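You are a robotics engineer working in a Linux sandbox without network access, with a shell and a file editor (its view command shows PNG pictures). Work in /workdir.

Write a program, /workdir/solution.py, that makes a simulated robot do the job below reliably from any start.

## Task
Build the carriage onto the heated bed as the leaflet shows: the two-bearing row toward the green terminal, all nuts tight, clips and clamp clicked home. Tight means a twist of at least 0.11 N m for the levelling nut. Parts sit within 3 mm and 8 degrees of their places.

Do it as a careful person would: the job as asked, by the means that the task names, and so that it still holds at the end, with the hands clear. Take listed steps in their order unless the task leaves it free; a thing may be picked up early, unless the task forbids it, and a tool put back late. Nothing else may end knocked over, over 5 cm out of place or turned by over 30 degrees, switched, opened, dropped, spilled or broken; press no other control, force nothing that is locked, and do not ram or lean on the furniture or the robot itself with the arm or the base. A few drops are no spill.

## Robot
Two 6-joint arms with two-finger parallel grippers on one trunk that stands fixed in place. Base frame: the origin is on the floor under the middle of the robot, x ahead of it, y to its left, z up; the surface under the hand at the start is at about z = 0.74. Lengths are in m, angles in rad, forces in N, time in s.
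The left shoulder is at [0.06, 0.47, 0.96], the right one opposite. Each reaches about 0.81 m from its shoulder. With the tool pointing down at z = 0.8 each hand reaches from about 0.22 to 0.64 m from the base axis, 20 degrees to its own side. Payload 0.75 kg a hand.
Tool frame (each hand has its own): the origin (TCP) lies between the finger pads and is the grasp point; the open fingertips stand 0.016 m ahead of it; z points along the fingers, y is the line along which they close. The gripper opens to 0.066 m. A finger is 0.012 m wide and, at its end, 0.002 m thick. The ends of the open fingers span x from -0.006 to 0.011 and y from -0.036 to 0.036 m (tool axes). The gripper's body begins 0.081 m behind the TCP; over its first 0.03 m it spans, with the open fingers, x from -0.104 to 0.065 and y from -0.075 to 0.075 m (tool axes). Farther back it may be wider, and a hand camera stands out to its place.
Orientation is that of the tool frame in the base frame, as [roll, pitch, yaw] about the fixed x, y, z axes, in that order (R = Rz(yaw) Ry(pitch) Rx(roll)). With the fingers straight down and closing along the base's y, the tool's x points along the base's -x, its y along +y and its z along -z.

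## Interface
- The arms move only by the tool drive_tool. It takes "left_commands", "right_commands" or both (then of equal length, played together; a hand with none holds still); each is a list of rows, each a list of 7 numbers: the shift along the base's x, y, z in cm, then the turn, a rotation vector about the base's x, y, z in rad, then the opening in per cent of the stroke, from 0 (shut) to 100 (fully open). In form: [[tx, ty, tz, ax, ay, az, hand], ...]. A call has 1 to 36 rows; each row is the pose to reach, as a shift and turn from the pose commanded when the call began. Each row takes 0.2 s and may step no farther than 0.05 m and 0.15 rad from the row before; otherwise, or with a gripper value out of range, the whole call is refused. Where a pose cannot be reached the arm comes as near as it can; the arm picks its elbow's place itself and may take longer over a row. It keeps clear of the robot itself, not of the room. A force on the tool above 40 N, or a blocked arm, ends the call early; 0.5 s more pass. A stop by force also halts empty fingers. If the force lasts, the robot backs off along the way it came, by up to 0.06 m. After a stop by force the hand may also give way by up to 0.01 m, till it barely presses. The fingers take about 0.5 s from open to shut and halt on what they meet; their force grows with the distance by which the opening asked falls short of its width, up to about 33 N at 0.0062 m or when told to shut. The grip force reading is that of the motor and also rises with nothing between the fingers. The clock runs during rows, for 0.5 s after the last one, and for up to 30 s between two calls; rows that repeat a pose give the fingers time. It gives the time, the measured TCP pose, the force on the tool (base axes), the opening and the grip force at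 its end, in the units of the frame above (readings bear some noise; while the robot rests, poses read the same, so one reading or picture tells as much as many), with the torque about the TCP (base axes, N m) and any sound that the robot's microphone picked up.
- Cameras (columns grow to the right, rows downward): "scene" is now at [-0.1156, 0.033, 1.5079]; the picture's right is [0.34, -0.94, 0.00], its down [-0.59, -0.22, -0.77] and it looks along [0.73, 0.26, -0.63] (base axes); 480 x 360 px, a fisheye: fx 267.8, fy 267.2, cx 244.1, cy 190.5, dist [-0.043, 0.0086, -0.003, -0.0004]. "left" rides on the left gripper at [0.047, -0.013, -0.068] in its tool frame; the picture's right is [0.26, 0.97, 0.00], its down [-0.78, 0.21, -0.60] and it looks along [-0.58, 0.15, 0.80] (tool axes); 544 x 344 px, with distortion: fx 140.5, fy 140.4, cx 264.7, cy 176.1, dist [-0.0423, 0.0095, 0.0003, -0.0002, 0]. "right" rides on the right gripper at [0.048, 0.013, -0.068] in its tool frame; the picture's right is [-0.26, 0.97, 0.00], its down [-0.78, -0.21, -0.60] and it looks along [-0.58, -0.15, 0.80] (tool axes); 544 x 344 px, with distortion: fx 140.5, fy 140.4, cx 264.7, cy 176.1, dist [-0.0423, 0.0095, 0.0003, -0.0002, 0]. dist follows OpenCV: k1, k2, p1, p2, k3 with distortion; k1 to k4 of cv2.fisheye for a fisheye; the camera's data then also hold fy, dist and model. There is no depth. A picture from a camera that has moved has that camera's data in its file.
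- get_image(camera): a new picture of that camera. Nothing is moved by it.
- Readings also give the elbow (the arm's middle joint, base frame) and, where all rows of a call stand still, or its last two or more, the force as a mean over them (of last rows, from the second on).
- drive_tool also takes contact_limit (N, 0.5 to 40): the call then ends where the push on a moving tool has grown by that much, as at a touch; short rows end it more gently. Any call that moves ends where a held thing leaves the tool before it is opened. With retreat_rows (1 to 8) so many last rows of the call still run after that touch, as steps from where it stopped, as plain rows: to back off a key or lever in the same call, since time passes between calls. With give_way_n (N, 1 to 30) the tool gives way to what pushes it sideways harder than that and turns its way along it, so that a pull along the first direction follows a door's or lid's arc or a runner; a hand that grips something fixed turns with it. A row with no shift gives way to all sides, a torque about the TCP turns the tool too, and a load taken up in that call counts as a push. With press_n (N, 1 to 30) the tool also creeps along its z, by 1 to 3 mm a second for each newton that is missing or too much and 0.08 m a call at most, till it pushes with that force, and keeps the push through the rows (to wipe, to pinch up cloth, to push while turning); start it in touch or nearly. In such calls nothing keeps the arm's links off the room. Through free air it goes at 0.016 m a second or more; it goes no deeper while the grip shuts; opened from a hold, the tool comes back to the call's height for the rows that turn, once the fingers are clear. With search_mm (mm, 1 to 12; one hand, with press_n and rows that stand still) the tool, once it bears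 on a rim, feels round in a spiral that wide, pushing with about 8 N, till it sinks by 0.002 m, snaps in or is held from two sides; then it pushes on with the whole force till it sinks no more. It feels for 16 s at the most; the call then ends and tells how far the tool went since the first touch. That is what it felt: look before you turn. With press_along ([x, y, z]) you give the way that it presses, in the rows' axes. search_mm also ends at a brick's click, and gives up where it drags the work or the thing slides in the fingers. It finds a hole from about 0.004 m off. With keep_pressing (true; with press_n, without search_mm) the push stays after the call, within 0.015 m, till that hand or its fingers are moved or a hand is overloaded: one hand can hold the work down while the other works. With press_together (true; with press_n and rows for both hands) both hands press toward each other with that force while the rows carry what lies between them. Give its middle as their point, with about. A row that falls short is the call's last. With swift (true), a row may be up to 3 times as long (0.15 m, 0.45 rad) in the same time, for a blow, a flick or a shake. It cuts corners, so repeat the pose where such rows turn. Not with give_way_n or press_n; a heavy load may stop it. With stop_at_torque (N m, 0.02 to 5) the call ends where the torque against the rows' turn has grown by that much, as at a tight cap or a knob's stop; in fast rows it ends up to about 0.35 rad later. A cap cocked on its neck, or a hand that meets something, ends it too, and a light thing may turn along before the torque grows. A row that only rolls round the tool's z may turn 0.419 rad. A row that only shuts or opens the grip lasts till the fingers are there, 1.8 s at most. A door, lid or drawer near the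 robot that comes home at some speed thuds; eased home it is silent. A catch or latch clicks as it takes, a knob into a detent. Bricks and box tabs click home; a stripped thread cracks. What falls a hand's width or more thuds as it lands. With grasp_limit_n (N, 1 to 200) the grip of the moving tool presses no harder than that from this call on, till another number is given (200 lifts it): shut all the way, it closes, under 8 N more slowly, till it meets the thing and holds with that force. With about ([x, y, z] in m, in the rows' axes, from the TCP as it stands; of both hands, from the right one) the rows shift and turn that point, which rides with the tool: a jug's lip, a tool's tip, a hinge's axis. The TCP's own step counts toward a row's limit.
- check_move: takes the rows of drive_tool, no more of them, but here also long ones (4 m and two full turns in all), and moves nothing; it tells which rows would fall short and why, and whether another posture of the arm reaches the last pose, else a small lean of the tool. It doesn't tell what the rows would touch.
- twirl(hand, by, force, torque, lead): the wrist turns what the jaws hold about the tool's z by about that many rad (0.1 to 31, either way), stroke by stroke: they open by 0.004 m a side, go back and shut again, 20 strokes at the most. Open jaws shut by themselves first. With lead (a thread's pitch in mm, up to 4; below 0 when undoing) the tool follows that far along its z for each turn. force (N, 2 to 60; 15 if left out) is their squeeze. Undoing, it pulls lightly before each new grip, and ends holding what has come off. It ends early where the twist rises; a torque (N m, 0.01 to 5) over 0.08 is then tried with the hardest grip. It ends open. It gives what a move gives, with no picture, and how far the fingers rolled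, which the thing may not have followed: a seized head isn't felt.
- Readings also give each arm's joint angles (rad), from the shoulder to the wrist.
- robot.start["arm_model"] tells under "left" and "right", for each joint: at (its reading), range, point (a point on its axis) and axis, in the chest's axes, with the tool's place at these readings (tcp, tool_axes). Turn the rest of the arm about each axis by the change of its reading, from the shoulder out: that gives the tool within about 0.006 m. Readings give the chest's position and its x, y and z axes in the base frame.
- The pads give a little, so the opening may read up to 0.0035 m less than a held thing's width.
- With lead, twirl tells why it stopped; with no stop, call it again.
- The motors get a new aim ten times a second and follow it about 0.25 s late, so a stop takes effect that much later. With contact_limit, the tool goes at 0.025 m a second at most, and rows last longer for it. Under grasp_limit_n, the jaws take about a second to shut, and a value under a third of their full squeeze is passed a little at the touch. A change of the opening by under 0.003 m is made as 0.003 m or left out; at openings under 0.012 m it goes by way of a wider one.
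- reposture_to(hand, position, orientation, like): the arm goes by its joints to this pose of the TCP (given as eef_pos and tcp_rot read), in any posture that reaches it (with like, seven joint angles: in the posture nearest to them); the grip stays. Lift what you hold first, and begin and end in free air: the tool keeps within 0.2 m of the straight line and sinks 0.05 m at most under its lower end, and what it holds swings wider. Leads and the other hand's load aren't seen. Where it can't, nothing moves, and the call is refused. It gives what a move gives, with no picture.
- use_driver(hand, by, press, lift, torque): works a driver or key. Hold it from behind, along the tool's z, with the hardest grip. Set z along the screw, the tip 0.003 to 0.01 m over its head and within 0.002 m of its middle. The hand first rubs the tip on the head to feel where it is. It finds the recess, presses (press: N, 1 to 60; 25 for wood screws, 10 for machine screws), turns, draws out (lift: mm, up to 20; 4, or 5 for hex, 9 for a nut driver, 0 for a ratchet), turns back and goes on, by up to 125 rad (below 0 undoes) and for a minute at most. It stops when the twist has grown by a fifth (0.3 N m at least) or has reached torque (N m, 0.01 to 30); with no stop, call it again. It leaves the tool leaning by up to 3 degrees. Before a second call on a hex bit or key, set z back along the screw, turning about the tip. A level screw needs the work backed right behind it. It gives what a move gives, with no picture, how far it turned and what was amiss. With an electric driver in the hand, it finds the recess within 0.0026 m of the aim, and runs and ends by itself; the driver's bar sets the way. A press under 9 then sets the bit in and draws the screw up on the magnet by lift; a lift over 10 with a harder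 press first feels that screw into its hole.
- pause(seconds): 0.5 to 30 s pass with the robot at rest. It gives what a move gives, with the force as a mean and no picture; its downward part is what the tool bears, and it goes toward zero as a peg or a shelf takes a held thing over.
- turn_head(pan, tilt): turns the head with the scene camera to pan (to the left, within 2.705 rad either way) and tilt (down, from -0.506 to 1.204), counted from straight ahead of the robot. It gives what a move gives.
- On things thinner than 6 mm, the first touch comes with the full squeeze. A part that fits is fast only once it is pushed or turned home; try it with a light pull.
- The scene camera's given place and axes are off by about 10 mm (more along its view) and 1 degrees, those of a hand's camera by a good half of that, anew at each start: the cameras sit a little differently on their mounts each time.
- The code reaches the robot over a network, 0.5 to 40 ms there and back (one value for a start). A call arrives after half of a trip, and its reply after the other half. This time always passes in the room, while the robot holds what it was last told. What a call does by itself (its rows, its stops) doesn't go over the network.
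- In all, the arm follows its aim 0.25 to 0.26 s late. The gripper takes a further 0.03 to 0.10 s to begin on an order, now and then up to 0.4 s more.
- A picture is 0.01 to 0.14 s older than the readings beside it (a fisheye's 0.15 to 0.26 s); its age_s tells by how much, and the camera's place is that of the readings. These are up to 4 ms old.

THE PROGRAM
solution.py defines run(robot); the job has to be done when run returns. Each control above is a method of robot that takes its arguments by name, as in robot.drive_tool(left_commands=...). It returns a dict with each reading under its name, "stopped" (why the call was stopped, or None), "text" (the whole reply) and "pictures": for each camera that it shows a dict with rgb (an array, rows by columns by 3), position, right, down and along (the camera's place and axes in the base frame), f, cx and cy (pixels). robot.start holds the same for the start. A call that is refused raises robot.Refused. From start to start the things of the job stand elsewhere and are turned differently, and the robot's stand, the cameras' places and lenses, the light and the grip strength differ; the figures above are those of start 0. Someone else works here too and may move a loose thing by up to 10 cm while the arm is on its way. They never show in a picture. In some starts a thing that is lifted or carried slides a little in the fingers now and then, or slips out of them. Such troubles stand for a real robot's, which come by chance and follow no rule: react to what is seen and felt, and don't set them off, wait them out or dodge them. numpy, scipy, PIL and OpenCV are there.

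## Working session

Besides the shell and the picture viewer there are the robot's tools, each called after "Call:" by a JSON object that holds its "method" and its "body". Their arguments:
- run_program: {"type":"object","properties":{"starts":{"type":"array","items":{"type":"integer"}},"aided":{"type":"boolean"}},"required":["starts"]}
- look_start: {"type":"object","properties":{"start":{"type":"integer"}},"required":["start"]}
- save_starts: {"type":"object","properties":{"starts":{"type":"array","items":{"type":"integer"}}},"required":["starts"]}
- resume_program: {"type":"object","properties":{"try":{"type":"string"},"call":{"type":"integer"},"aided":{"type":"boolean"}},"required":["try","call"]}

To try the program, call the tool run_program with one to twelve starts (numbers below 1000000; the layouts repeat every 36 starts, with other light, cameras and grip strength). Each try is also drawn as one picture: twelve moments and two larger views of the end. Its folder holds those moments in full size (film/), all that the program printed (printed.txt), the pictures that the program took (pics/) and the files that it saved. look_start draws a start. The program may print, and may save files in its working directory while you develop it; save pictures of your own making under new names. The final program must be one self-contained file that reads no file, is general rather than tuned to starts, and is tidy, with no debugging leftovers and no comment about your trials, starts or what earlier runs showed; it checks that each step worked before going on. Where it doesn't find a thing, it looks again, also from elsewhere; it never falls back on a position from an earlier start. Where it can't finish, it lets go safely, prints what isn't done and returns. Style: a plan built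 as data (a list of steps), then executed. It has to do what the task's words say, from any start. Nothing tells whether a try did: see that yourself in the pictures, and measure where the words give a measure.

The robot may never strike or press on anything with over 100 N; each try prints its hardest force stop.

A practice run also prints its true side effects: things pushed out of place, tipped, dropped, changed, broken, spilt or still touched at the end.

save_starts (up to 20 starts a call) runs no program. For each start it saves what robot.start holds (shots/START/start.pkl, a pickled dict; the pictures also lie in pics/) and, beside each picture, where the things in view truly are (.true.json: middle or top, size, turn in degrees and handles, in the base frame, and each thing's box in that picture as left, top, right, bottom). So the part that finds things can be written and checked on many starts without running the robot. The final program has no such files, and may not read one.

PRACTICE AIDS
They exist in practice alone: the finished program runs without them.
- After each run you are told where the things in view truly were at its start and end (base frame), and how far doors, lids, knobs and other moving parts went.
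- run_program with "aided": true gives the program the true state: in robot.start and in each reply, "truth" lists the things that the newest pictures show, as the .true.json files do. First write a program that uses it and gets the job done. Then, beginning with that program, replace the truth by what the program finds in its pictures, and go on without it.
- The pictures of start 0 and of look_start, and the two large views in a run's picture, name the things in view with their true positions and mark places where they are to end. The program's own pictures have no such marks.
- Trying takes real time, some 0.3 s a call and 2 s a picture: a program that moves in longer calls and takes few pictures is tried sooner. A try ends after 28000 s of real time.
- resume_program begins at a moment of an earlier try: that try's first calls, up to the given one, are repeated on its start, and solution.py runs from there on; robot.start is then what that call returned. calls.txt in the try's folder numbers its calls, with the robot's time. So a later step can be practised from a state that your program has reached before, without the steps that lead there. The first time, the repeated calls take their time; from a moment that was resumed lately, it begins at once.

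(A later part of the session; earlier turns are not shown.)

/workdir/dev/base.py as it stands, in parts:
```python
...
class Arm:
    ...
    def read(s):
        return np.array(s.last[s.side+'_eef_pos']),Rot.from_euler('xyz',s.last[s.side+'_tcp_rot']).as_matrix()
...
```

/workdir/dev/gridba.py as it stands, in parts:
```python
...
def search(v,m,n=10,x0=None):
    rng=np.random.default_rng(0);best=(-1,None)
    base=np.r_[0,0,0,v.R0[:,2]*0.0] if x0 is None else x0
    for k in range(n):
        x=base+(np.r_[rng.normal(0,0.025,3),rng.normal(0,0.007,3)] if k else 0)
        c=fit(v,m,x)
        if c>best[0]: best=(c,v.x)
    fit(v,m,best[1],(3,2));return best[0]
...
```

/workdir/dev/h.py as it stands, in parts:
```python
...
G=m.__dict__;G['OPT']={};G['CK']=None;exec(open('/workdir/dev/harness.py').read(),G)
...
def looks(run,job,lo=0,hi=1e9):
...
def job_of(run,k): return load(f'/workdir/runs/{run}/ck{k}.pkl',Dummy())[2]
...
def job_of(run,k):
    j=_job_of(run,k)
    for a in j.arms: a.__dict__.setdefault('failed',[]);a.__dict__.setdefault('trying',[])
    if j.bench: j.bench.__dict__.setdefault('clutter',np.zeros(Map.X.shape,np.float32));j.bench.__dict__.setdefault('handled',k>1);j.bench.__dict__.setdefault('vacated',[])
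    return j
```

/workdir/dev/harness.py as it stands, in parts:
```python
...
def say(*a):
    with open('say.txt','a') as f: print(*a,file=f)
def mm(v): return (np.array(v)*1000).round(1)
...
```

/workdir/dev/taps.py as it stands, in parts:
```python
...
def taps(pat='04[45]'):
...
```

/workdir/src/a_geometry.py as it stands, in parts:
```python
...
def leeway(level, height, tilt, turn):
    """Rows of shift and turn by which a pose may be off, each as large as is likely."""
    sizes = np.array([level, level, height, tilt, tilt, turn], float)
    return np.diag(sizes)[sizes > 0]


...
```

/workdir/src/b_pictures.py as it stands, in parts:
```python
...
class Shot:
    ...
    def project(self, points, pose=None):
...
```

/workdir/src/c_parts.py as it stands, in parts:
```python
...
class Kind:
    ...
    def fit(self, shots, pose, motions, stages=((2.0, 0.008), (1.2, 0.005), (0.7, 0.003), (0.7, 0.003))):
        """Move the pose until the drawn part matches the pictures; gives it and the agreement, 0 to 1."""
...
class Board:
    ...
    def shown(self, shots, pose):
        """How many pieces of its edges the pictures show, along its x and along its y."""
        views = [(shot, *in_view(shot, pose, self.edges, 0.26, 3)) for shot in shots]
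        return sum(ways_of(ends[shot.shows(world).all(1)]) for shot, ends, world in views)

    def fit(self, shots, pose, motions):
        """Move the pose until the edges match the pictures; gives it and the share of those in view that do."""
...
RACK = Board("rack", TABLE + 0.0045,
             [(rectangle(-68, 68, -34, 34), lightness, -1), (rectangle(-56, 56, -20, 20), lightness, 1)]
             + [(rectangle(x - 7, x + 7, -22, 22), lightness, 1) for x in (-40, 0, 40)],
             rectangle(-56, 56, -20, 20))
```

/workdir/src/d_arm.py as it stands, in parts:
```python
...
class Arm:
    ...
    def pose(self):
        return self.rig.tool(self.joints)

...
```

View /workdir/runs/054_start152/film.png

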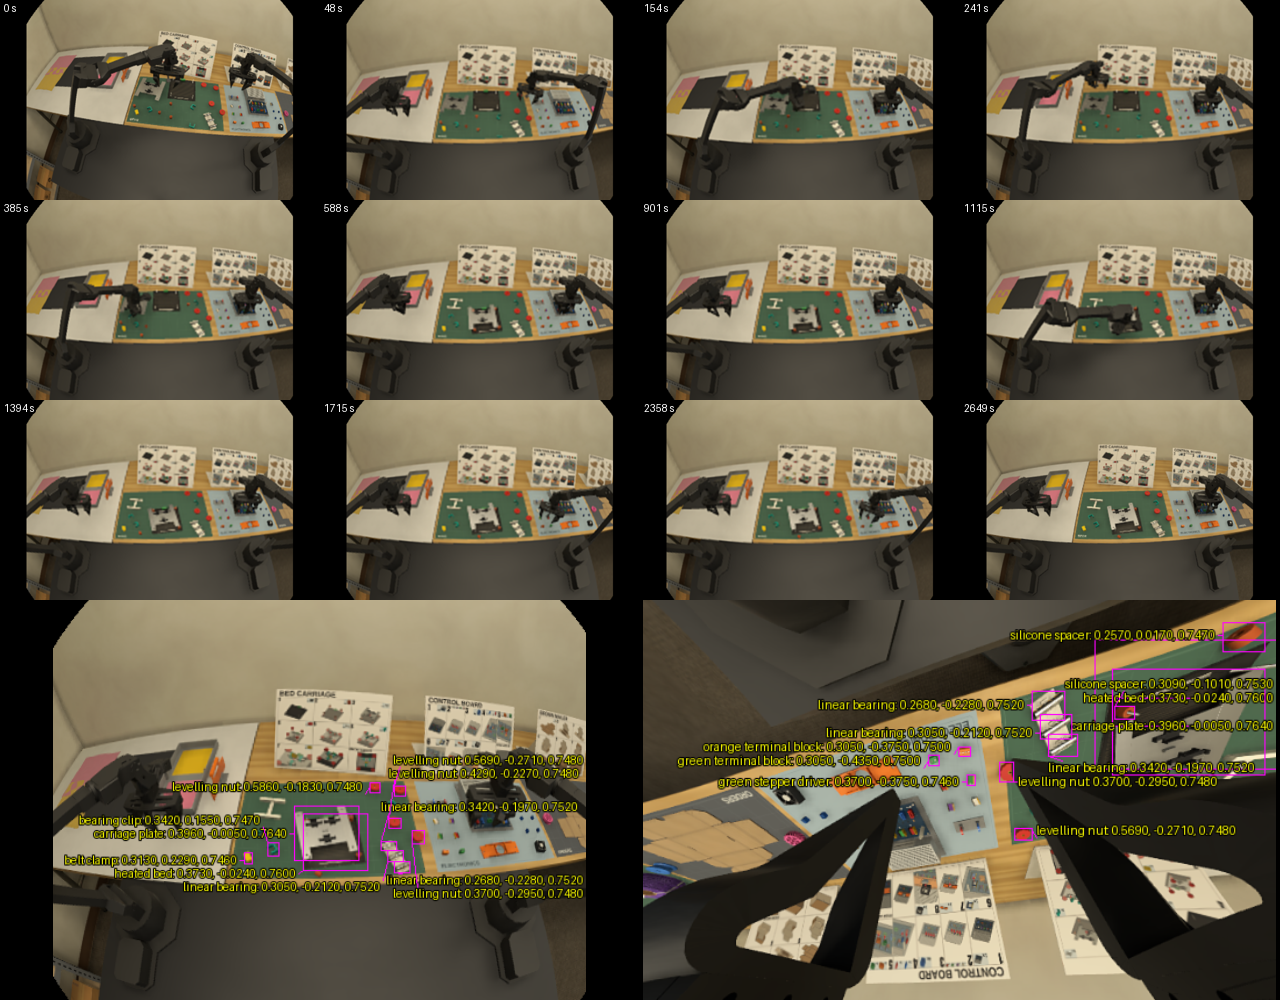

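```bash
cd /workdir && sed -n 172,200p runs/054_start152/say.txt | grep -v "^stock" | sed 's/  */ /g; s/\[ /[/g' | cut -c1-140; echo ...; sed -n 273,360p runs/054_start152/say.txt | grep -v "^stock [cnr]" | sed 's/  */ /g; s/\[ /[/g' | cut -c1-140
```

```text
 [601] hover 0.97 [0.1 0.3 0. ] T[-1 -4 0]
 [602] down l miss [-0.3 0.9 0.4] 0.2 F [-3.7 6.6 2.3] w 0.0304
 [609] base bed 1.2 [21 20] 0.79 [-0.3 16.3 0. ] 0.29 T[0 -22 17]
 [610] hold spacer 0.96 [-0.2 -0.1 -0.4] w 0.0133 T[-2 -5 1]t1
 [613] tap [0. 0.] h 29.6 xy [0.2 2.1] F -0.3 G[-2 17 30] t1 y119
 [614] low h 24.9 F 0.0 G[-2 17 26] t0 y119
 [615] low h 13.8 F 0.0 G[-2 17 14] t1 y119
 [616] low h 4.1 F 5.4 G[-1 18 5] t1 y119
 [618] tap [-0.1 -0.4] h 30.5 xy [-0.9 -0.4] F -1.1 G[-3 15 31] t0 y119
 [619] low h 24.1 F -0.4 G[-3 16 25] t0 y119
 [620] low h 14.3 F -0.9 G[-2 16 15] t0 y119
 [621] low h 4.3 F 6.8 G[-1 17 5] t1 y119
 [623] tap [0.2 -0.1] h 30.1 xy [-2.8 1.9] F 0.2 G[-4 17 31] t0 y118
 [624] low h 24.5 F -0.2 G[-3 18 25] t1 y118
 [625] low h 20.3 F 10.0 G[-5 19 21] t1 y119
 [627] tap [0.3 0.2] h 29.6 xy [0.4 2.5] F -0.3 G[-2 18 30] t1 y119
 [628] low h 24.6 F -1.1 G[-2 17 26] t0 y119
 [629] low h 14.5 F 0.0 G[-2 17 15] t0 y119
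 [630] low h 4.1 F 7.4 G[-2 18 5] t1 y119
 [632] tap [0.4 -0.1] h 32.0 xy [1.2 0.8] F -0.7 G[-1 16 33] t0 y119
 [633] low h 25.7 F 0.1 G[-2 17 27] t0 y119
 [634] low h 14.8 F -1.5 G[-2 17 16] t0 y119
 [635] low h 4.2 F 7.2 G[-2 19 5] t1 y119
 [637] tap [-0.7 0.6] h 30.5 xy [-2. 1.2] F -0.3 G[-3 16 32] t0 y119
 [638] low h 24.2 F -0.4 G[-3 17 25] t0 y119
 [639] low h 20.5 F 6.5 G[-2 17 21] t0 y119
 [641] tap [-0.3 1. ] h 32.3 xy [0.9 2.8] F -0.9 G[-1 18 33] t0 y119
 [642] low h 26.0 F -0.6 G[-1 18 27] t0 y119
 [643] low h 15.5 F -1.1 G[-1 18 16] t0 y119
...
TROUBLE [747] put on spacer 3: a spacer did not go onto its seat
 [756] set down l miss [-1.3 0.2 -0.7] 0.4 F [-3.6 4.5 2. ] w 0.0133
board rack [0.72] 0.72 [309.3 -208.3 744.5] 
board plate [0.15, 0.21, 0.21, 0.09, 0.4] 0.72 [397.9 -1.5 747.4] T[-2 -4 5]
board bed [0.76] 0.76 [378.4 -19.6 743. ] T[-2 -4 17]
stock seat spacer 1 0.86 [-0.5 -0.1 0.7]
stock seat spacer 2 0.85 [-0.3 -1.2 0.5]
stock seat spacer 3 0.84 [0.5 -0.3 0.4]
stock spacer 1 [(0.95, 282.0, 129.6, 'T[-1 -4 0]'), (0.7, 597.4, -171.2, 'T[-145 83 4]'), (0.64, 592.9, -184.7, 'T[-141 97 4]')]
[834] take spacer left [282. 129.6 749. ] 0.35 leans 0.2 0.2
 [837] hover 0.97 [0.5 -0.2 0. ] T[-1 -3 0]
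 [838] down l miss [-0.9 -0.7 0.7] 0.4 F [-1.3 0. 3.9] w 0.0297
 [846] base bed 1.2 [23 22] 0.55 [0.2 -0.4 0. ] -0.17 T[-3 -4 17]
 [847] hold spacer 0.98 [0.9 0.2 -0.5] w 0.0133 T[-3 -4 1]
 [850] tap [0. 0.] h 32.5 xy [0. -0.1] F -0.3 G[-1 -1 34] t0 y28
 [851] low h 25.5 F 0.0 G[-1 -1 27] t0 y28
 [852] low h 15.6 F 0.5 G[-1 -1 17] t0 y28
 [853] low h 3.9 F 4.1 G[-1 -1 5] t0 y28
 [855] tap [-0. 0.1] h 34.9 xy [1. 0.7] F 5.7 G[1 -1 36] t0 y28
 [856] tap [-0.9 -0.7] h 34.4 xy [-0.7 -0.2] F 4.2 G[0 -2 36] t0 y28
 [857] tap [-0. -1.1] h 35.5 xy [1.1 -0.4] F 4.5 G[1 -2 37] t0 y28
 [858] tap [-1.4 0.3] h 34.9 xy [-0.2 -0.6] F 4.7 G[0 -2 36] t0 y28
 [859] tap [-1.5 0.8] h 31.3 xy [-1.1 1.2] F -1.1 G[-1 0 32] t0 y28
 [860] low h 25.2 F 0.1 G[-1 0 26] t0 y28
 [861] low h 15.3 F -0.3 G[-1 0 16] t0 y28
 [862] low h 3.6 F 5.3 G[-1 0 5] t0 y28
 [864] tap [-2.1 1.3] h 33.8 xy [-1.8 2.3] F 1.8 G[0 0 35] t0 y28
 [865] low h 27.3 F 1.2 G[0 0 28] t0 y28
 [866] low h 16.0 F -0.7 G[0 0 17] t0 y28
 [867] low h 3.8 F 6.0 G[0 0 5] t0 y28
 [869] tap [-2. 0.9] h 35.4 xy [-2.2 0.2] F 5.0 G[-1 -2 36] t0 y28
 [874] base bed 1.2 [24 21] 0.55 [-2.3 1.5 0. ] -0.23 T[-2 -5 17]
 [875] hold spacer 0.98 [0.3 0.2 -0.5] w 0.0133 T[-2 -4 2]t1
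 [878] tap [0. 0.] h 34.2 xy [0.2 0.8] F 0.6 G[-1 0 36] t0 y28
 [879] tap [-0.1 -0.7] h 33.8 xy [0.3 0.2] F 1.7 G[-1 -1 35] t0 y27
 [880] low h 26.7 F -1.4 G[-1 0 28] t0 y27
 [881] low h 14.8 F -0.9 G[0 0 16] t0 y28
 [882] low h 3.3 F 6.1 G[-1 -1 5] t0 y28
 [885] seated spacer 0.86 [1.5 1.3 0. ] G[-1 0 5] t0 y28
 [889] base bed 0 [11 21] 0.47 [-0.1 1. 0. ] -0.96 T[-2 -6 17]
[889] take plate right [397.9 -1.5 747.4] 0.45 leans -0.1 -0.1
 [892] hover 0.53 [-2.9 0.6 0. ] T[-1 -4 5]
 [893] down r miss [1.7 -1.3 -1.1] 0.3 F [-0.4 -0.9 2.6] w 0.0152
 [894] down r miss [0.3 -0.3 0.3] 0.1 F [0.6 0. 2.3] w 0.0152
 [895] touch r miss [0.4 -0.5 1.1] 0.1 F [-7.7 -9.9 9. ] w 0.0152
 [899] hold plate 0.93 [0.3 0.6 -1.7] w 0.0046 T[-2 -4 7]
 [902] tap [0. 0.] h 16.8 xy [-1.2 1.5] F 6.5 G[-1 4 23] t0 y-86
 [903] tap [0.6 -1. ] h 17.0 xy [0.8 -1. ] F 4.8 G[1 1 23] t0 y-86
 [904] tap [0. -0.2] h 17.0 xy [1. -1.4] F 7.0 G[2 1 23] t0 y-86
 [905] tap [-0.3 0.2] h 17.0 xy [-0.3 -0.7] F 4.5 G[1 2 23] t0 y-86
 [906] tap [0.6 1. ] h 17.1 xy [1.6 0.2] F 6.0 G[2 2 23] t0 y-86
 [907] tap [-0.2 0.8] h 16.9 xy [-0.5 -0.1] F 5.7 G[1 2 23] t0 y-86
 [908] tap [0.2 1.5] h 16.9 xy [1.2 -0.1] F 6.7 G[2 2 23] t0 y-86
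 [909] tap [0.1 1.7] h 16.9 xy [0.7 0.4] F 7.0 G[2 3 23] t0 y-86
 [911] hold plate 0.93 [-0. 0. -0.2] w 0.0046 T[-3 -5 7]
 [914] tap [0. 0.] h 16.7 xy [1.9 -0.1] F 7.4 G[3 2 23] t0 y-86
 [915] tap [-1.2 0.1] h 17.0 xy [0.5 0.6] F 5.8 G[1 3 23] t0 y-86
 [916] tap [-0.9 -1.6] h 16.7 xy [-0.1 -0.9] F 5.7 G[1 1 23] t0 y-86
 [917] tap [0.4 -2.1] h 16.8 xy [1.8 -2.6] F 3.9 G[2 -1 23] t0 y-86
 [918] tap [0.1 -1.3] h 16.7 xy [2.2 -0.9] F 6.4 G[3 1 23] t0 y-86
 [919] tap [-0.4 -1.7] h 16.7 xy [1.9 -1.7] F 11.1 G[2 0 23] t0 y-86
 [920] tap [-0.9 -1.6] h 16.7 xy [1.1 -1.6] F 8.9 G[2 0 23] t0 y-86
 [921] tap [-5.4 1.1] h 16.9 xy [-4.1 2.7] F 7.7 G[-3 5 23] t0 y-86
 [923] hold plate 0.93 [0. 0.1 -0. ] w 0.0046 T[-2 -5 6]t1
 [926] tap [0. 0.] h 17.1 xy [1.2 -0.1] F 6.0 G[2 2 23] t0 y-86
 [927] tap [-1.8 0. ] h 16.8 xy [-0.7 0.7] F 5.3 G[0 3 23] t0 y-86
 [928] tap [-1.7 -1.7] h 16.9 xy [-1.9 -0.1] F 6.4 G[-1 2 23] t0 y-86
 [929] tap [-1.2 -2.4] h 16.6 xy [-2.3 -0.7] F 7.1 G[-2 1 23] t0 y-86
 [930] tap [-0.8 -2.6] h 16.7 xy [-0.2 -2.9] F 8.1 G[0 -1 23] t0 y-86
 [931] tap [-0.9 -1.8] h 16.7 xy [-1.3 -2.1] F 6.7 G[-1 0 23] t0 y-86
 [932] tap [-0.5 -1.7] h 16.8 xy [-0.4 -3.4] F 6.3 G[0 -1 23] t0 y-86
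 [933] tap [-0.5 -1.4] h 16.9 xy [0.5 -2.5] F 6.2 G[1 -1 23] t0 y-86
TROUBLE [933] put on the plate: a plate did not go onto its seat
 [942] set down r miss [-4. -1.5 -9.6] 0.8 F [1.7 0. 14. ] w 0.0046
board rack [0.74] 0.74 [309.3 -208.3 744.5] 
board plate [0.22, 0.39, 0.31, 0.12, 0.11] 0.71 [399. -0.2 759.1] T[-3 -5 5]t6
board bed [0.77] 0.77 [375. -19.4 743. ] T[-2 -5 17]
stock seat spacer 0 0.0 [0. 0. 0.]
stock seat spacer 1 0.87 [-0.4 -0. 0.8]
stock seat spacer 2 0.75 [-0.5 -0.1 -0.8]
stock seat spacer 3 0.53 [1.6 2.4 6.9]
```

```bash
cd /workdir && cat src/c_parts.py
```

```text
# ---------------------------------------------------------------- shapes of the small parts

def prism(section, low, high, axis=2, tone=1.0):
    """Faces (corners in mm, tone) of an anticlockwise section drawn out along an axis."""
    rings = [np.roll(np.c_[section, np.full(len(section), z)], axis + 1, 1) for z in (low, high)]
    sides = [np.array([rings[0][i - 1], rings[0][i], rings[1][i], rings[1][i - 1]]) for i in range(len(section))]
    return [(face, tone) for face in [rings[0][::-1], rings[1]] + sides]


def disc(radius, count=16):
    a = np.arange(count) * 2 * np.pi / count
    return radius * np.c_[np.cos(a), np.sin(a)]


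def rectangle(x0, x1, y0, y1):
    return np.array([[x0, y0], [x1, y0], [x1, y1], [x0, y1]], float)


def cloud(faces, step=3.0):
    """Points (m) along the faces' edges and diagonals."""
    lines = [(a, b) for face, _ in faces for i, a in enumerate(face) for b in (face[i - 1], face.mean(0))]
    points = np.concatenate([np.linspace(a, b, int(norm(b - a) / step) + 2) for a, b in lines])
    return points[np.unique(np.round(points / step * 1.5), axis=0, return_index=True)[1]] / 1000


def redness(rgb):
    return rgb[..., 0] - 1.35 * rgb[..., 1]


def tealness(rgb):
    r, g, b = np.moveaxis(rgb, -1, 0)
    return np.min([(g + b) / 2 - 1.45 * r, 4 * g - 3.6 * b, 10 * b - 5.6 * g], 0)


def yellowness(rgb):
    r, g, b = np.moveaxis(rgb, -1, 0)
    return np.minimum(r, 3 * g - 2 * r) - 1.5 * b


def greyness(rgb):
    r, g, b = np.moveaxis(rgb, -1, 0)
    return 4 * np.minimum(b - 0.76 * g, r - 0.84 * g)


class Kind:
    """A kind of small part: its faces and colour, and the ways it can lie on the table."""

    def __init__(self, name, count, colour, faces, marks, rests):
        self.name, self.count, self.colour = name, count, colour
        self.points = cloud(faces)
        self.radius = norm(self.points).max()
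        self.rests = [Pose(-(self.points @ R[2]).min() * UP, R) for R in map(rot_of, rests)]
        self.layers = np.r_[np.zeros(len(faces)), np.ones(len(marks))]
        faces, tones = zip(*(faces + marks))
        self.corners = np.concatenate(faces) / 1000
        self.splits = np.cumsum([len(face) for face in faces])[:-1]
        self.middles = np.array([face.mean(0) for face in faces]) / 1000
        normals = np.array([np.cross(face, np.roll(face, -1, 0)).sum(0) for face in faces])
        self.normals = normals / norm(normals)[:, None]
        matte = np.c_[np.ones(len(faces)), self.normals] * np.c_[list(tones)]
        shades = np.eye(len(faces)) if colour is greyness else matte
        self.paints = np.pad(np.c_[np.ones(len(faces)), shades], ((1, 0), (0, 0))).astype(np.float32)

    def draw(self, shot, pose, corner, size, fine=4):
        """The part in a window of a picture: per pixel its cover, then the terms of its shading."""
        rays = self.middles - pose.inv() @ shot.pose.p
        uv = np.round(((shot.project(pose @ self.corners) - corner + 0.5) * fine - 0.5) * 16).astype(np.int32)
        outlines = np.split(uv, self.splits)
        labels = np.zeros((size[1] * fine, size[0] * fine), np.uint8)
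        for i in np.argsort(self.layers - norm(rays)):
            if rays[i] @ self.normals[i] < 0:
                cv2.fillPoly(labels, [outlines[i]], int(i) + 1, cv2.LINE_8, 4)
        return cv2.resize(self.paints.take(labels, 0), tuple(size), interpolation=cv2.INTER_AREA)

    def fit(self, shots, pose, motions, stages=((2.0, 0.008), (1.2, 0.005), (0.7, 0.003), (0.7, 0.003))):
        """Move the pose until the drawn part matches the pictures; gives it and the agreement, 0 to 1."""
        x = np.zeros(len(motions))
        for blur, margin in stages:
            windows = [Window(self, shot, nudged(pose, x @ motions), blur, margin) for shot in shots]
            windows = [window for window in windows if window.shown > 0.3]
            if not windows:
                return pose, 0.0

            def errors(x):
                return np.concatenate([w.errors(nudged(pose, x @ motions)) for w in windows])

            steps = 0.0005 * blur / (norm(motions[:, :3]) + self.radius * norm(motions[:, 3:]))
            J = np.stack([(errors(x + e) - errors(x - e)) / 2 for e in np.diag(steps)], 1) / steps
            change = np.linalg.solve(J.T @ J + 0.002 * np.eye(len(x)), -J.T @ errors(x) - 0.002 * x)
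            x = x + np.clip(change, -4 * steps, 4 * steps)
        pose = nudged(pose, x @ motions)
        return pose, np.median([w.agreement(pose) for w in windows])


QUARTER = np.pi / 2
CLIP_SECTION = np.array([[14.5, -12], [14.5, 12], [-14.5, 12], [-14.5, -12], [-13, -12], [-11, -10], [-11, 8],
                         [11, 8], [11, -10], [13, -12]])
SPACER = Kind("spacer", 4, redness, prism(disc(7.5), -9, 9), prism(disc(2.75, 8), -9, 9, tone=0.1)[:2],
              [(0, 0, 0), (0, QUARTER, 0)])
NUT = Kind("nut", 4, redness, prism(disc(7), -8.5, -1.5) + prism(disc(18.9, 24), -1.5, 8.5),
           prism(disc(4, 8), -8.5, 8.5, tone=0.0)[:2], [(0, 0, 0), (0, QUARTER, 0), (0, np.pi, 0)])
BEARING = Kind("bearing", 3, greyness, prism(disc(7.5), -22.5, 22.5, 0), prism(disc(6, 8), -22.5, 22.5, 0, 0.0)[:2],
               [(0, 0, 0), (0, QUARTER, 0)])
CLIP = Kind("clip", 3, tealness, prism(CLIP_SECTION, -7, 7, 0), [],
            [(0, QUARTER, 0), (0, 0, 0), (0, np.pi, 0), (QUARTER, 0, 0)])
CLAMP = Kind("clamp", 1, yellowness, prism(rectangle(-15, 15, -6, 6), -9, 9),
             prism(rectangle(-9, 9, -3.5, 3.5), -9, 0, tone=0.4)[:1]
             + prism(rectangle(-15, 15, -1.5, 1.5), 0, 9, tone=0.4)[1:2]
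             + prism(rectangle(-1.5, 1.5, 2, 9), -15, 15, 0, 0.4)[:2],
             [(QUARTER, 0, 0), (0, 0, 0), (0, np.pi, 0), (0, QUARTER, 0)])
KINDS = [NUT, SPACER, CLIP, CLAMP, BEARING]


# ---------------------------------------------------------------- finding the small parts

def blurred(image, sigma):
    return cv2.GaussianBlur(image.astype(np.float32), (0, 0), sigma).reshape(image.shape)


class Window:
    """The surroundings of a part in one picture, to be compared with drawings of it."""

    def __init__(self, kind, shot, pose, blur, margin):
        uv = shot.project(pose @ kind.corners)
        margin = int(margin * shot.f[0] / norm(pose.p - shot.pose.p) + 3)
        self.kind, self.shot, self.blur = kind, shot, blur
        self.corner = np.clip(np.floor(uv.min(0)) - margin, 0, shot.size - 4).astype(int)
        end = np.clip(np.ceil(uv.max(0)) + margin + 1, self.corner + 4, shot.size).astype(int)
        self.size, cut = end - self.corner, np.s_[self.corner[1]:end[1], self.corner[0]:end[0]]
        hull = cv2.convexHull(np.round(uv - self.corner).astype(np.int32))
        inner = cv2.fillConvexPoly(np.zeros(self.size[::-1], np.uint8), hull, 1)
        score = kind.colour(shot.rgb[cut])
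        if kind is BEARING:
            self.image, around, seen = shot.rgb[cut], cv2.erode(1 - inner, np.ones((3, 3))), ~shot.hidden[cut]
        else:
            self.image, around = score[..., None], cv2.dilate(score, np.ones((3, 3))) < 0
            seen = ~shot.hidden[cut] | (cv2.erode(score, np.ones((3, 3))) > 12)
        weight = [blurred(around[..., None] * a, 2) + 1e-3 * blurred(around[..., None] * a, 9) for a in (self.image, 1)]
        self.back = weight[0] / (weight[1] + 1e-9)
        self.shown = (seen * inner).sum() / max(cv2.contourArea(hull), inner.sum(), 1)
        self.used = (seen & (cv2.polylines(inner, [hull], True, 1, 2 * margin) > 0))[..., None]
        self.energy = (self.compare(self.back) ** 2).sum()
        self.scale = np.sqrt(self.energy + 20 * self.used.sum() + 1)

    def compare(self, drawn):
        return blurred((np.maximum(drawn, 0) - np.maximum(self.image, 0)) * self.used, self.blur).ravel()

    def errors(self, pose):
        drawn = blurred(self.kind.draw(self.shot, pose, self.corner, self.size), 0.7 if self.kind is BEARING else 1.0)
        behind = (1 - drawn[..., :1]) * self.back
        used = self.used[..., 0] & (drawn[..., 0] > 0.3)
        A = drawn[used, 1:].astype(float)
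        shading = np.linalg.solve(A.T @ A + 0.5 * np.eye(A.shape[1]), A.T @ (self.image - behind)[used])
        return self.compare(drawn[..., 1:] @ shading + behind) / self.scale

    def agreement(self, pose):
        """The share of the picture that the drawing explains; a bearing takes any shade but the table's."""
        unexplained = self.energy / self.scale ** 2
        share = (unexplained - (self.errors(pose) ** 2).sum()) / max(unexplained, 0.7)
        if self.kind is BEARING:
            cover = self.kind.draw(self.shot, pose, self.corner, self.size)[..., 0] * self.used[..., 0]
            share *= min(1, cover[~is_table(self.image)].sum() / (0.65 * cover.sum() + 1e-9))
        return share


def clearest(shots, point, radius, count, farthest=0.3):
    """The nearest pictures that show a ball round the point."""
    ball = point + radius * np.r_[np.eye(3), -np.eye(3)[:2], np.zeros((1, 3))]
    near = [s for s in shots if norm(s.pose.p - point) < farthest and s.shows(ball).all()]
    return sorted(near, key=lambda s: norm(s.pose.p - point))[:count]


def sliding(kind, pose):
    """The motions that show in a part which lies on something level."""
    spins = kind in (SPACER, NUT) and abs(pose.R[2, 2]) > 0.9 or kind is BEARING and abs(pose.R[2, 0]) > 0.9
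    return leeway(0.01, 0, 0, 0 if spins else 0.3)


def best_first(fits):
    return sorted(fits, key=lambda fit: -fit[1])


def recognise(kind, shots, spot, rests):
    """The best fitting pose of a part that lies near a spot, and its fit."""
    shots, tried = clearest(shots, spot + rests[0].p, 0.7 * kind.radius, 4), [(Pose(spot) @ rests[0], 0.0)]
    for _ in range(2 * bool(shots)):
        for rest in rests:
            turns = 1 if len(sliding(kind, rest)) == 2 else 16
            centred = rest.shifted(-(rest @ kind.points).mean(0) * [1, 1, 0])
            poses = [Pose(spot, rot_z(a)) @ centred for a in np.arange(turns) * 2 * np.pi / turns]
            windows = [Window(kind, s, poses[0], 1.5, 0.012) for s in shots]
            poses.sort(key=lambda pose: -sum(w.agreement(pose) for w in windows))
            tried += [kind.fit(shots, pose, sliding(kind, rest)) for pose in poses[:3]]
        tried = best_first(kind.fit(shots, pose, sliding(kind, pose)) for pose, _ in best_first(tried)[:3])
        if not 0.5 < tried[0][1] < 0.93:
            break
        spot = np.r_[(tried[0][0] @ kind.points).mean(0)[:2], spot[2]]
    return tried[0]


class Map:
    """A grid over the table, for pictures laid flat on a level plane."""

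    STEP = 0.002
    X, Y = np.meshgrid(np.arange(0.16, 0.84, STEP), np.arange(-0.56, 0.56, STEP), indexing="ij")
    XY = np.dstack([X, Y])

    @staticmethod
    def mosaic(shots, z, farthest=0.3):
        """Each cell's median colour over the pictures that show it; the mat's colour where none does."""
        points = np.dstack([Map.XY, 0 * Map.X + z])
        layers = np.full((len(shots), *points.shape), 999, np.int16)
        for shot, layer in zip(shots, layers):
            near = norm(points - shot.pose.p) < np.minimum(farthest, 2.2 * (shot.pose.p[2] - z))
            near[near] = shot.shows(points[near])
            layer[near] = shot.sample(shot.rgb, shot.project(points[near])).round()
        layers.sort(0)
        count = (layers < 999).sum(0)[None]
        middle = sum(np.take_along_axis(layers, i, 0)[0] for i in ((count - 1) // 2, count // 2)) / 2
        return np.where(count[0] > 0, middle, MAT_COLOUR).astype(np.float32), count[0, ..., 0] > 0


GRID = np.dstack([Map.XY, 0 * Map.X + TABLE])


def at(layer, points):
    i, j = np.moveaxis(np.clip(np.round(cells(points)), 0, np.array(Map.X.shape) - 1).astype(int), -1, 0)
    return layer[i, j]


def cells(points):
    return (points[..., :2] - Map.XY[0, 0]) / Map.STEP


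def find_parts(kind, shots, mosaic, floor, region, rests):
    """Poses and fits of what looks like parts of a kind in a region of the map; best first."""
    blobs = blurred(np.clip(kind.colour(mosaic), 0, 30), 0.55 * kind.radius / Map.STEP) * region
    found = []
    for _ in range(kind.count + 8):
        if blobs.max() < (12 if kind is NUT else 1.5):
            break
        spot = np.dstack([Map.XY, floor]).reshape(-1, 3)[np.argmax(blobs)]
        blobs[norm(Map.XY - spot[:2]) < 1.5 * kind.radius] = 0
        found.append(recognise(kind, shots, spot, rests))
    return best_first(found)


# ---------------------------------------------------------------- the bed, the plate and the bearings' rack

SCREWS = np.array([[-0.07, -0.07, 0], [0.07, -0.07, 0], [0.07, 0.07, 0], [-0.07, 0.07, 0]])
CRADLES = np.array([[-0.03, 0.03, 0], [0.03, 0.03, 0], [0, -0.03, 0]])
TERMINAL = rectangle(-15, 15, 70, 82)
H_OUTLINE = np.array([[57, -47.5], [57, -83], [83, -83], [83, 83], [57, 83], [57, 47.5]])
CROSS_OUTLINE = np.array([[10, -11], [10, -4], [26, -4], [26, 4], [10, 4], [10, 11]])


def greenness(rgb):
    r, g, b = np.moveaxis(rgb, -1, 0)
    return np.minimum(g - 1.7 * b, g - 1.5 * r)


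def lightness(rgb):
    return np.clip(greyness(rgb) / 20, 0, 1) * np.clip((rgb[..., 1] - 85) / 25, 0, 1)


def darkness(rgb):
    return np.clip(greyness(rgb) / 8 + 0.5, 0, 1) * np.clip((115 - rgb[..., 1]) / 25, 0, 1)


class Board:
    """A flat thing: patches (outline in mm, colour test, weight) to find it by, and an outline to fit it by."""

    def __init__(self, name, top, patches, corners):
        self.name, self.top, self.patches, self.count = name, top, patches, 1
        self.edges = outline(np.c_[corners, np.zeros(len(corners))] / 1000, 0.012)

    def locate(self, mosaic, region):
        """The best matching place in a mosaic, or None."""
        tests = {test: test(mosaic).clip(0, 1).astype(np.float32) for _, test, _ in self.patches}
        best, half = (None, 0.0), 68
        for yaw in np.radians(np.arange(0, 360, 4)):
            stencils = {test: np.zeros((2 * half + 1,) * 2, np.float32) for test in tests}
            for corners, test, weight in self.patches:
                patch = (corners @ rot_z(yaw)[:2, :2].T / 1000 / Map.STEP + half)[:, ::-1]
                cv2.fillPoly(stencils[test], [np.round(patch * 16).astype(np.int32)], weight, cv2.LINE_8, 4)
            total = sum(stencil.clip(0).sum() for stencil in stencils.values())
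            fit = sum(cv2.filter2D(tests[t], -1, stencils[t], borderType=cv2.BORDER_CONSTANT) for t in tests)
            fit = fit * region / total
            if fit.max() > best[1]:
                best = (flat(*Map.XY.reshape(-1, 2)[np.argmax(fit)], yaw, self.top), fit.max())
        return best[0]

    def marks(self, shot, pose, reach):
        """Where the picture shows the edges that face away from the camera or lie right under it."""
        ends, world = in_view(shot, pose, self.edges, 0.26, 3)
        outward = np.cross(world[:, 1] - world[:, 0], pose.R[:, 2])
        facing = ((shot.pose.p - world[:, 0]) * outward).sum(1) / norm(outward) / norm(shot.pose.p - world[:, 0])
        keep = shot.shows(world).all(1)
        ends, world, facing = ends[keep], world[keep], facing[keep]
        colours, offsets, normal = shot.profiles(shot.rgb, world, reach)
        response = norm(gaussian_filter1d(np.sqrt(colours + 10), 1.5, axis=1, order=1))
        inner, outer = np.roll(colours, 5, 1), np.roll(colours, -5, 1)
        response *= lightness(inner) > 0.1 if self is PLATE else ~is_table(inner) & is_table(outer)
        offset, height, _, found = peaks(response, offsets)
        weight = np.minimum(height / 0.6, 1) * np.where(facing < 0.1, 1, 0.25)
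        k = found & (height > 0.2)
        return Marks(shot, ends[k].mean(1), world[k].mean(1), offset[k], normal[k], weight[k]), ends[k]

    def shown(self, shots, pose):
        """How many pieces of its edges the pictures show, along its x and along its y."""
        views = [(shot, *in_view(shot, pose, self.edges, 0.26, 3)) for shot in shots]
        return sum(ways_of(ends[shot.shows(world).all(1)]) for shot, ends, world in views)

    def fit(self, shots, pose, motions):
        """Move the pose until the edges match the pictures; gives it and the share of those in view that do."""
        def errors(x):
            return np.concatenate([m.errors(nudged(pose, x @ motions)) for m in marks])

        x = np.zeros(len(motions))
        for reach in (16, 9, 4, 2):
            marks, ends = zip(*(self.marks(shot, nudged(pose, x @ motions), reach) for shot in shots))
            if sum(map(len, ends)) < 8:
                return pose, 0.0
            x = solve(errors, x, np.ones(len(x)), max(0.3, reach / 8), 4)
        found, matching = nudged(pose, x @ motions), np.concatenate(ends)[np.abs(errors(x)) < 0.6]
        self.last = marks  #D
        return found, (ways_of(matching) / np.maximum(self.shown(shots, found), 4)).min()


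def ways_of(ends):
    """How many pieces of line run along x and how many along y."""
    return (ends[:, 0, :2] != ends[:, 1, :2]).sum(0)


PLATE_OUTLINE = np.r_[H_OUTLINE, -H_OUTLINE]
CRADLE_OUTLINES = [np.r_[CROSS_OUTLINE, -CROSS_OUTLINE] + 1000 * c[:2] for c in CRADLES]
BED = Board("bed", TABLE + 0.003,
            [(rectangle(-96, 96, -96, 96), darkness, -1), (rectangle(-90, 90, -90, 90), darkness, 1),
             (TERMINAL, greenness, 10)],
            rectangle(-90, 90, -90, 90))
PLATE = Board("plate", TABLE + 0.0172,
              [(rectangle(-89, 89, -89, 89), lightness, -0.5), (PLATE_OUTLINE, lightness, 1)]
              + [(c, lightness, -2) for c in CRADLE_OUTLINES] + [(c, darkness, 4) for c in CRADLE_OUTLINES],
              PLATE_OUTLINE)
RACK = Board("rack", TABLE + 0.0045,
             [(rectangle(-68, 68, -34, 34), lightness, -1), (rectangle(-56, 56, -20, 20), lightness, 1)]
             + [(rectangle(x - 7, x + 7, -22, 22), lightness, 1) for x in (-40, 0, 40)],
             rectangle(-56, 56, -20, 20))
```

```bash
cd /workdir && for r in 054_start145 054_start146 054_start147 054_start151; do grep -B4 "TROUBLE" runs/$r/say.txt | grep -v "^stock\|^board\|^--\|TROUBLE" | sed 's/  */ /g; s/\[ /[/g; s/; the commanded.*//' | cut -c1-110; echo; done; grep -n "^ *58[01]\b" runs/054_start146/calls.txt | cut -c1-400
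```

```text
 [630] down l miss [-0.1 -1. 1.1] 0.2 F [-1.1 -0.2 3.3] w 0.0603
 [637] base plate 1.2 [18 18] 0.89 [-0.5 0.4 0. ] 0.62 T[-1 3 5]
 [640] tap [0. 0.] h 1.8 xy [0.3 0.8] F 1.3 G[-1 1 2] t90 y178
 ! 642 stopped in row 3 (left hand): the held thing left the tool
 [722] hover 0.91 [2.4 0.4 0. ] T[-2 4 0]t90
 rack 0.82 [0. 0.1 0. ] T[1 5 0]t90
 [723] down r miss [-1.1 1.2 -0.8] 0.1 F [0.4 0.3 2.7] w 0.0599
 ! 725 stopped in row 6 (right hand): the held thing left the tool
 [818] down l miss [-0.4 0.2 0.3] 0.5 F [0.8 -1.2 3. ] w 0.0599
 [825] base plate 1.2 [22 8] 0.75 [-0.6 0.3 0. ] 0.06 T[0 4 5]
 [828] tap [0. 0.] h 1.1 xy [-0.7 0.5] F 0.5 G[-1 2 1] t90 y-122
 ! 830 stopped in row 3 (left hand): the held thing left the tool

 [567] down r miss [0.4 0.1 0.9] 0.2 F [0.9 0. 1.7] w 0.0599
 [576] base plate 2.4 [39 15] 0.68 [1.1 -1. 0. ] -1.01 T[-2 1 5]
 [579] tap [0. 0.] h 0.8 xy [-0.2 -0.3] F 0.5 G[1 -1 1] t90 y2
 ! 581 stopped in row 4 (right hand): the held thing left the tool

 [653] down r miss [-0.1 -0.1 -0.5] 0.2 F [1.8 0.9 2.6] w 0.0602
 [660] base plate 1.2 [26 11] 0.69 [0. -0. 0.] 0.01 T[-1 2 5]
 [663] tap [0. 0.] h 0.7 xy [0.2 -0.1] F 2.5 G[-1 0 1] t90 y-1
 ! 665 stopped in row 4 (right hand): the held thing left the tool

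 [606] down r miss [0.1 0.5 -0.5] 0.2 F [1.8 0.4 2.4] w 0.0601
 [613] base plate 1.2 [27 9] 0.7 [0.1 -0.7 0. ] -0.07 T[6 -1 5]
 [616] tap [0. 0.] h 0.4 xy [-0.4 -0.3] F 1.4 G[0 -2 1] t90 y0
 ! 618 stopped in row 4 (right hand): the held thing left the tool

580:580 939.8 s drive_tool
581:581 941.6 s drive_tool
```

```bash
cd /workdir && cat > /tmp/bs.py <<'E'
import re,glob,numpy as np
rows=[];taps=[]
for f in sorted(glob.glob('runs/04[5-9]_*/say.txt')+glob.glob('runs/05*/say.txt')):
    L=open(f).read().splitlines()
    for i,l in enumerate(L):
        if l.strip().startswith('rack '):
            h=L[i-1]
            n=lambda s:[float(x) for x in re.findall(r'-?\d+\.?\d*',s)]
            a=n(h.split('hover')[1]);b=n(l.split('rack')[1])
            if len(a)<7 or len(b)<7: continue
            d=np.hypot(a[1]-b[1],a[2]-b[2])
            t=[];j=i+1
            while j<len(L) and 'seated' not in L[j] and 'TROUBLE' not in L[j]:
                if ' tap ' in L[j]: t.append(L[j])
                j+=1
            rows.append((d,f.split('/')[1],a[:3],b[:3],a[4:6],b[4:6],len(t)))
            if t:
                m=re.search(r'h (\S+) xy \[(.*?)\]',t[-1]);taps.append((len(t),float(m[1]),*n(m[2]),'seated' in L[j],f.split('/')[1]))
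print(len(rows),np.percentile([r[0] for r in rows],[50,75,90,97]))
for r in sorted(rows,key=lambda r:-r[0])[:14]: print(np.round(r[0],1),*r[1:])
print('rack shift',np.percentile([np.hypot(*r[3][1:]) for r in rows],[50,75,90,97,99]),'hover shift',np.percentile([np.hypot(*r[2][1:]) for r in rows],[50,75,90,97,99]))
print(np.bincount([t[0] for t in taps]))
for t in sorted(taps,key=lambda t:-np.hypot(t[2],t[3]))[:10]: print(t)
print(np.percentile([t[1] for t in taps],[5,50,90,99]))
E
python3 /tmp/bs.py
```

```text
214 [0.80622577 1.60462337 3.50442522 8.55563857]
10.0 045_start19 [0.92, -0.4, -0.1] [0.94, 9.0, -3.6] [5.0, 0.0] [-5.0, 4.0] 10
10.0 045_start19 [0.91, 0.0, 0.3] [0.88, 9.7, -2.0] [5.0, 1.0] [-5.0, 3.0] 8
9.9 045_start19 [0.92, -0.9, 0.2] [0.94, 8.7, -2.2] [5.0, 0.0] [-5.0, 3.0] 24
9.8 045_start19 [0.91, -1.0, 0.6] [0.94, 8.5, -1.9] [5.0, 0.0] [-5.0, 3.0] 24
9.4 045_start16 [0.93, 0.4, -0.2] [0.89, 8.8, -4.5] [3.0, 0.0] [-6.0, 4.0] 8
9.2 045_start22 [0.92, -0.6, -0.2] [0.89, 8.6, -0.5] [0.0, 2.0] [-9.0, 2.0] 13
8.6 045_start16 [0.92, -0.7, 0.1] [0.83, 6.9, -4.0] [3.0, 1.0] [-5.0, 5.0] 24
8.4 054_start134 [0.9, -0.1, -0.1] [0.73, 7.7, -3.3] [4.0, 0.0] [-4.0, 3.0] 23
7.4 045_start19 [0.9, 0.4, -0.2] [0.89, 7.7, -1.5] [3.0, 1.0] [-5.0, 2.0] 24
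6.2 053_start125 [0.91, -1.7, 5.4] [0.78, 0.9, -0.2] [3.0, 2.0] [1.0, 7.0] 0
5.2 053_start125 [0.92, -0.7, 4.8] [0.78, 1.3, -0.0] [2.0, 1.0] [0.0, 6.0] 1
4.0 054_start147 [0.94, -0.8, 0.1] [0.5, 3.2, -0.1] [0.0, 2.0] [-4.0, 2.0] 1
3.8 054_start149 [0.89, 1.4, -0.5] [0.75, -2.3, -1.2] [-9.0, -4.0] [-6.0, -4.0] 1
3.8 049_start33 [0.89, 0.5, -0.4] [0.75, -3.1, -1.5] [-2.0, 5.0] [1.0, 6.0] 10
rack shift [0.60827625 1.3892444  2.48815816 8.22066298 9.59976871] hover shift [0.89442719 1.47290068 1.99248588 2.73448275 3.7695984 ]
[  0 149  28   7   1   2   1   0   2   0   2   0   0   1   0   0   0   0
   0   0   0   0   0   1   5]
(8, 1.4, -7.8, 1.6, True, '045_start16')
(23, 2.6, -5.9, 2.6, True, '054_start134')
(13, 2.4, -5.3, 3.0, True, '045_start22')
(10, 8.8, 5.5, -0.6, False, '045_start19')
(8, 2.9, -4.9, 1.8, True, '045_start19')
(24, 6.1, 4.4, -1.3, False, '045_start16')
(24, 6.6, 1.5, -3.1, False, '045_start19')
(4, 0.7, -2.8, 1.1, True, '053_start136')
(24, 5.9, 2.4, 1.3, False, '045_start19')
(1, 2.1, 2.5, 0.2, True, '054_start148')
[0.1   1.    2.52  6.644]
```

```bash
cd /workdir && cat > /tmp/bs2.py <<'E'
import re,glob,numpy as np
n=lambda s:[float(x) for x in re.findall(r'-?\d+\.?\d*',s)]
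R=[]
for f in sorted(glob.glob('runs/04[5-9]_*/say.txt')+glob.glob('runs/05*/say.txt')):
    L=open(f).read().splitlines()
    for i,l in enumerate(L):
        if l.strip().startswith('rack '):
            a=n(L[i-1].split('hover')[1]);b=n(l.split('rack')[1])
            j=i+1
            while j<len(L) and ' tap ' not in L[j] and 'TROUBLE' not in L[j]: j+=1
            if j==len(L) or ' tap ' not in L[j] or 'G[' not in L[j]: continue
            m=re.search(r'h (\S+) xy \[(.*?)\].*G\[(.*?)\]',L[j]);xy=n(m[2]);G=n(m[3])
            R.append((a[1],b[1],G[0]-xy[0],float(m[1]),a[0],b[0]))
R=np.array(R);print(len(R))
k=np.abs(R[:,0]-R[:,1])<4
for name,e in (('rack',R[:,2]),('hover',R[:,2]+(R[:,1]-R[:,0])),('prior',R[:,2]+R[:,1]),('mean',R[:,2]+(R[:,1]-R[:,0])/2)):
    print(name,np.round([e[k].mean(),e[k].std(),np.abs(e[k]).max(),np.abs(e).max()],2))
E
python3 /tmp/bs2.py
cat > /tmp/v1.py <<'E'
exec(open('/workdir/dev/h.py').read())
j=job_of('054_start134',17);L=looks('054_start134',j,590,612)
print(list(L))
ims=[]
for n in (594,599):
    s=L[n];im=np.clip(s.rgb,0,255).astype(np.uint8).copy()
    if n==594:
        b=j.bench
        f,sh=RACK.fit([s],b.rack,leeway(0.003,0,0,0.03));print(mm(f.p-b.rack.p),sh,RACK.shown([s],b.rack))
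    im=cv2.resize(im,None,fx=2,fy=2,interpolation=cv2.INTER_CUBIC)
    if n==594:
        for pose,c in((b.rack,(255,0,0)),(f,(0,0,255))):
            for p in s.project(pose@RACK.edges.reshape(-1,3)): cv2.circle(im,tuple((p*2+.5).astype(int)),2,c,-1)
    ims.append(im[:520,150:950])
cv2.imwrite('/tmp/a.png',np.hstack(ims)[...,::-1])
E
python3 /tmp/v1.py
```

```text
199
rack [-0.28  1.17  3.8  10.1 ]
hover [-0.59  1.8   6.1  17.6 ]
prior [-0.86  1.45  5.2  17.7 ]
mean [-0.43  1.35  4.55 13.1 ]
[591, 594, 599, 611]
[ 7.7 -3.3  0. ] 0.7333333333333333 [15  3]
```

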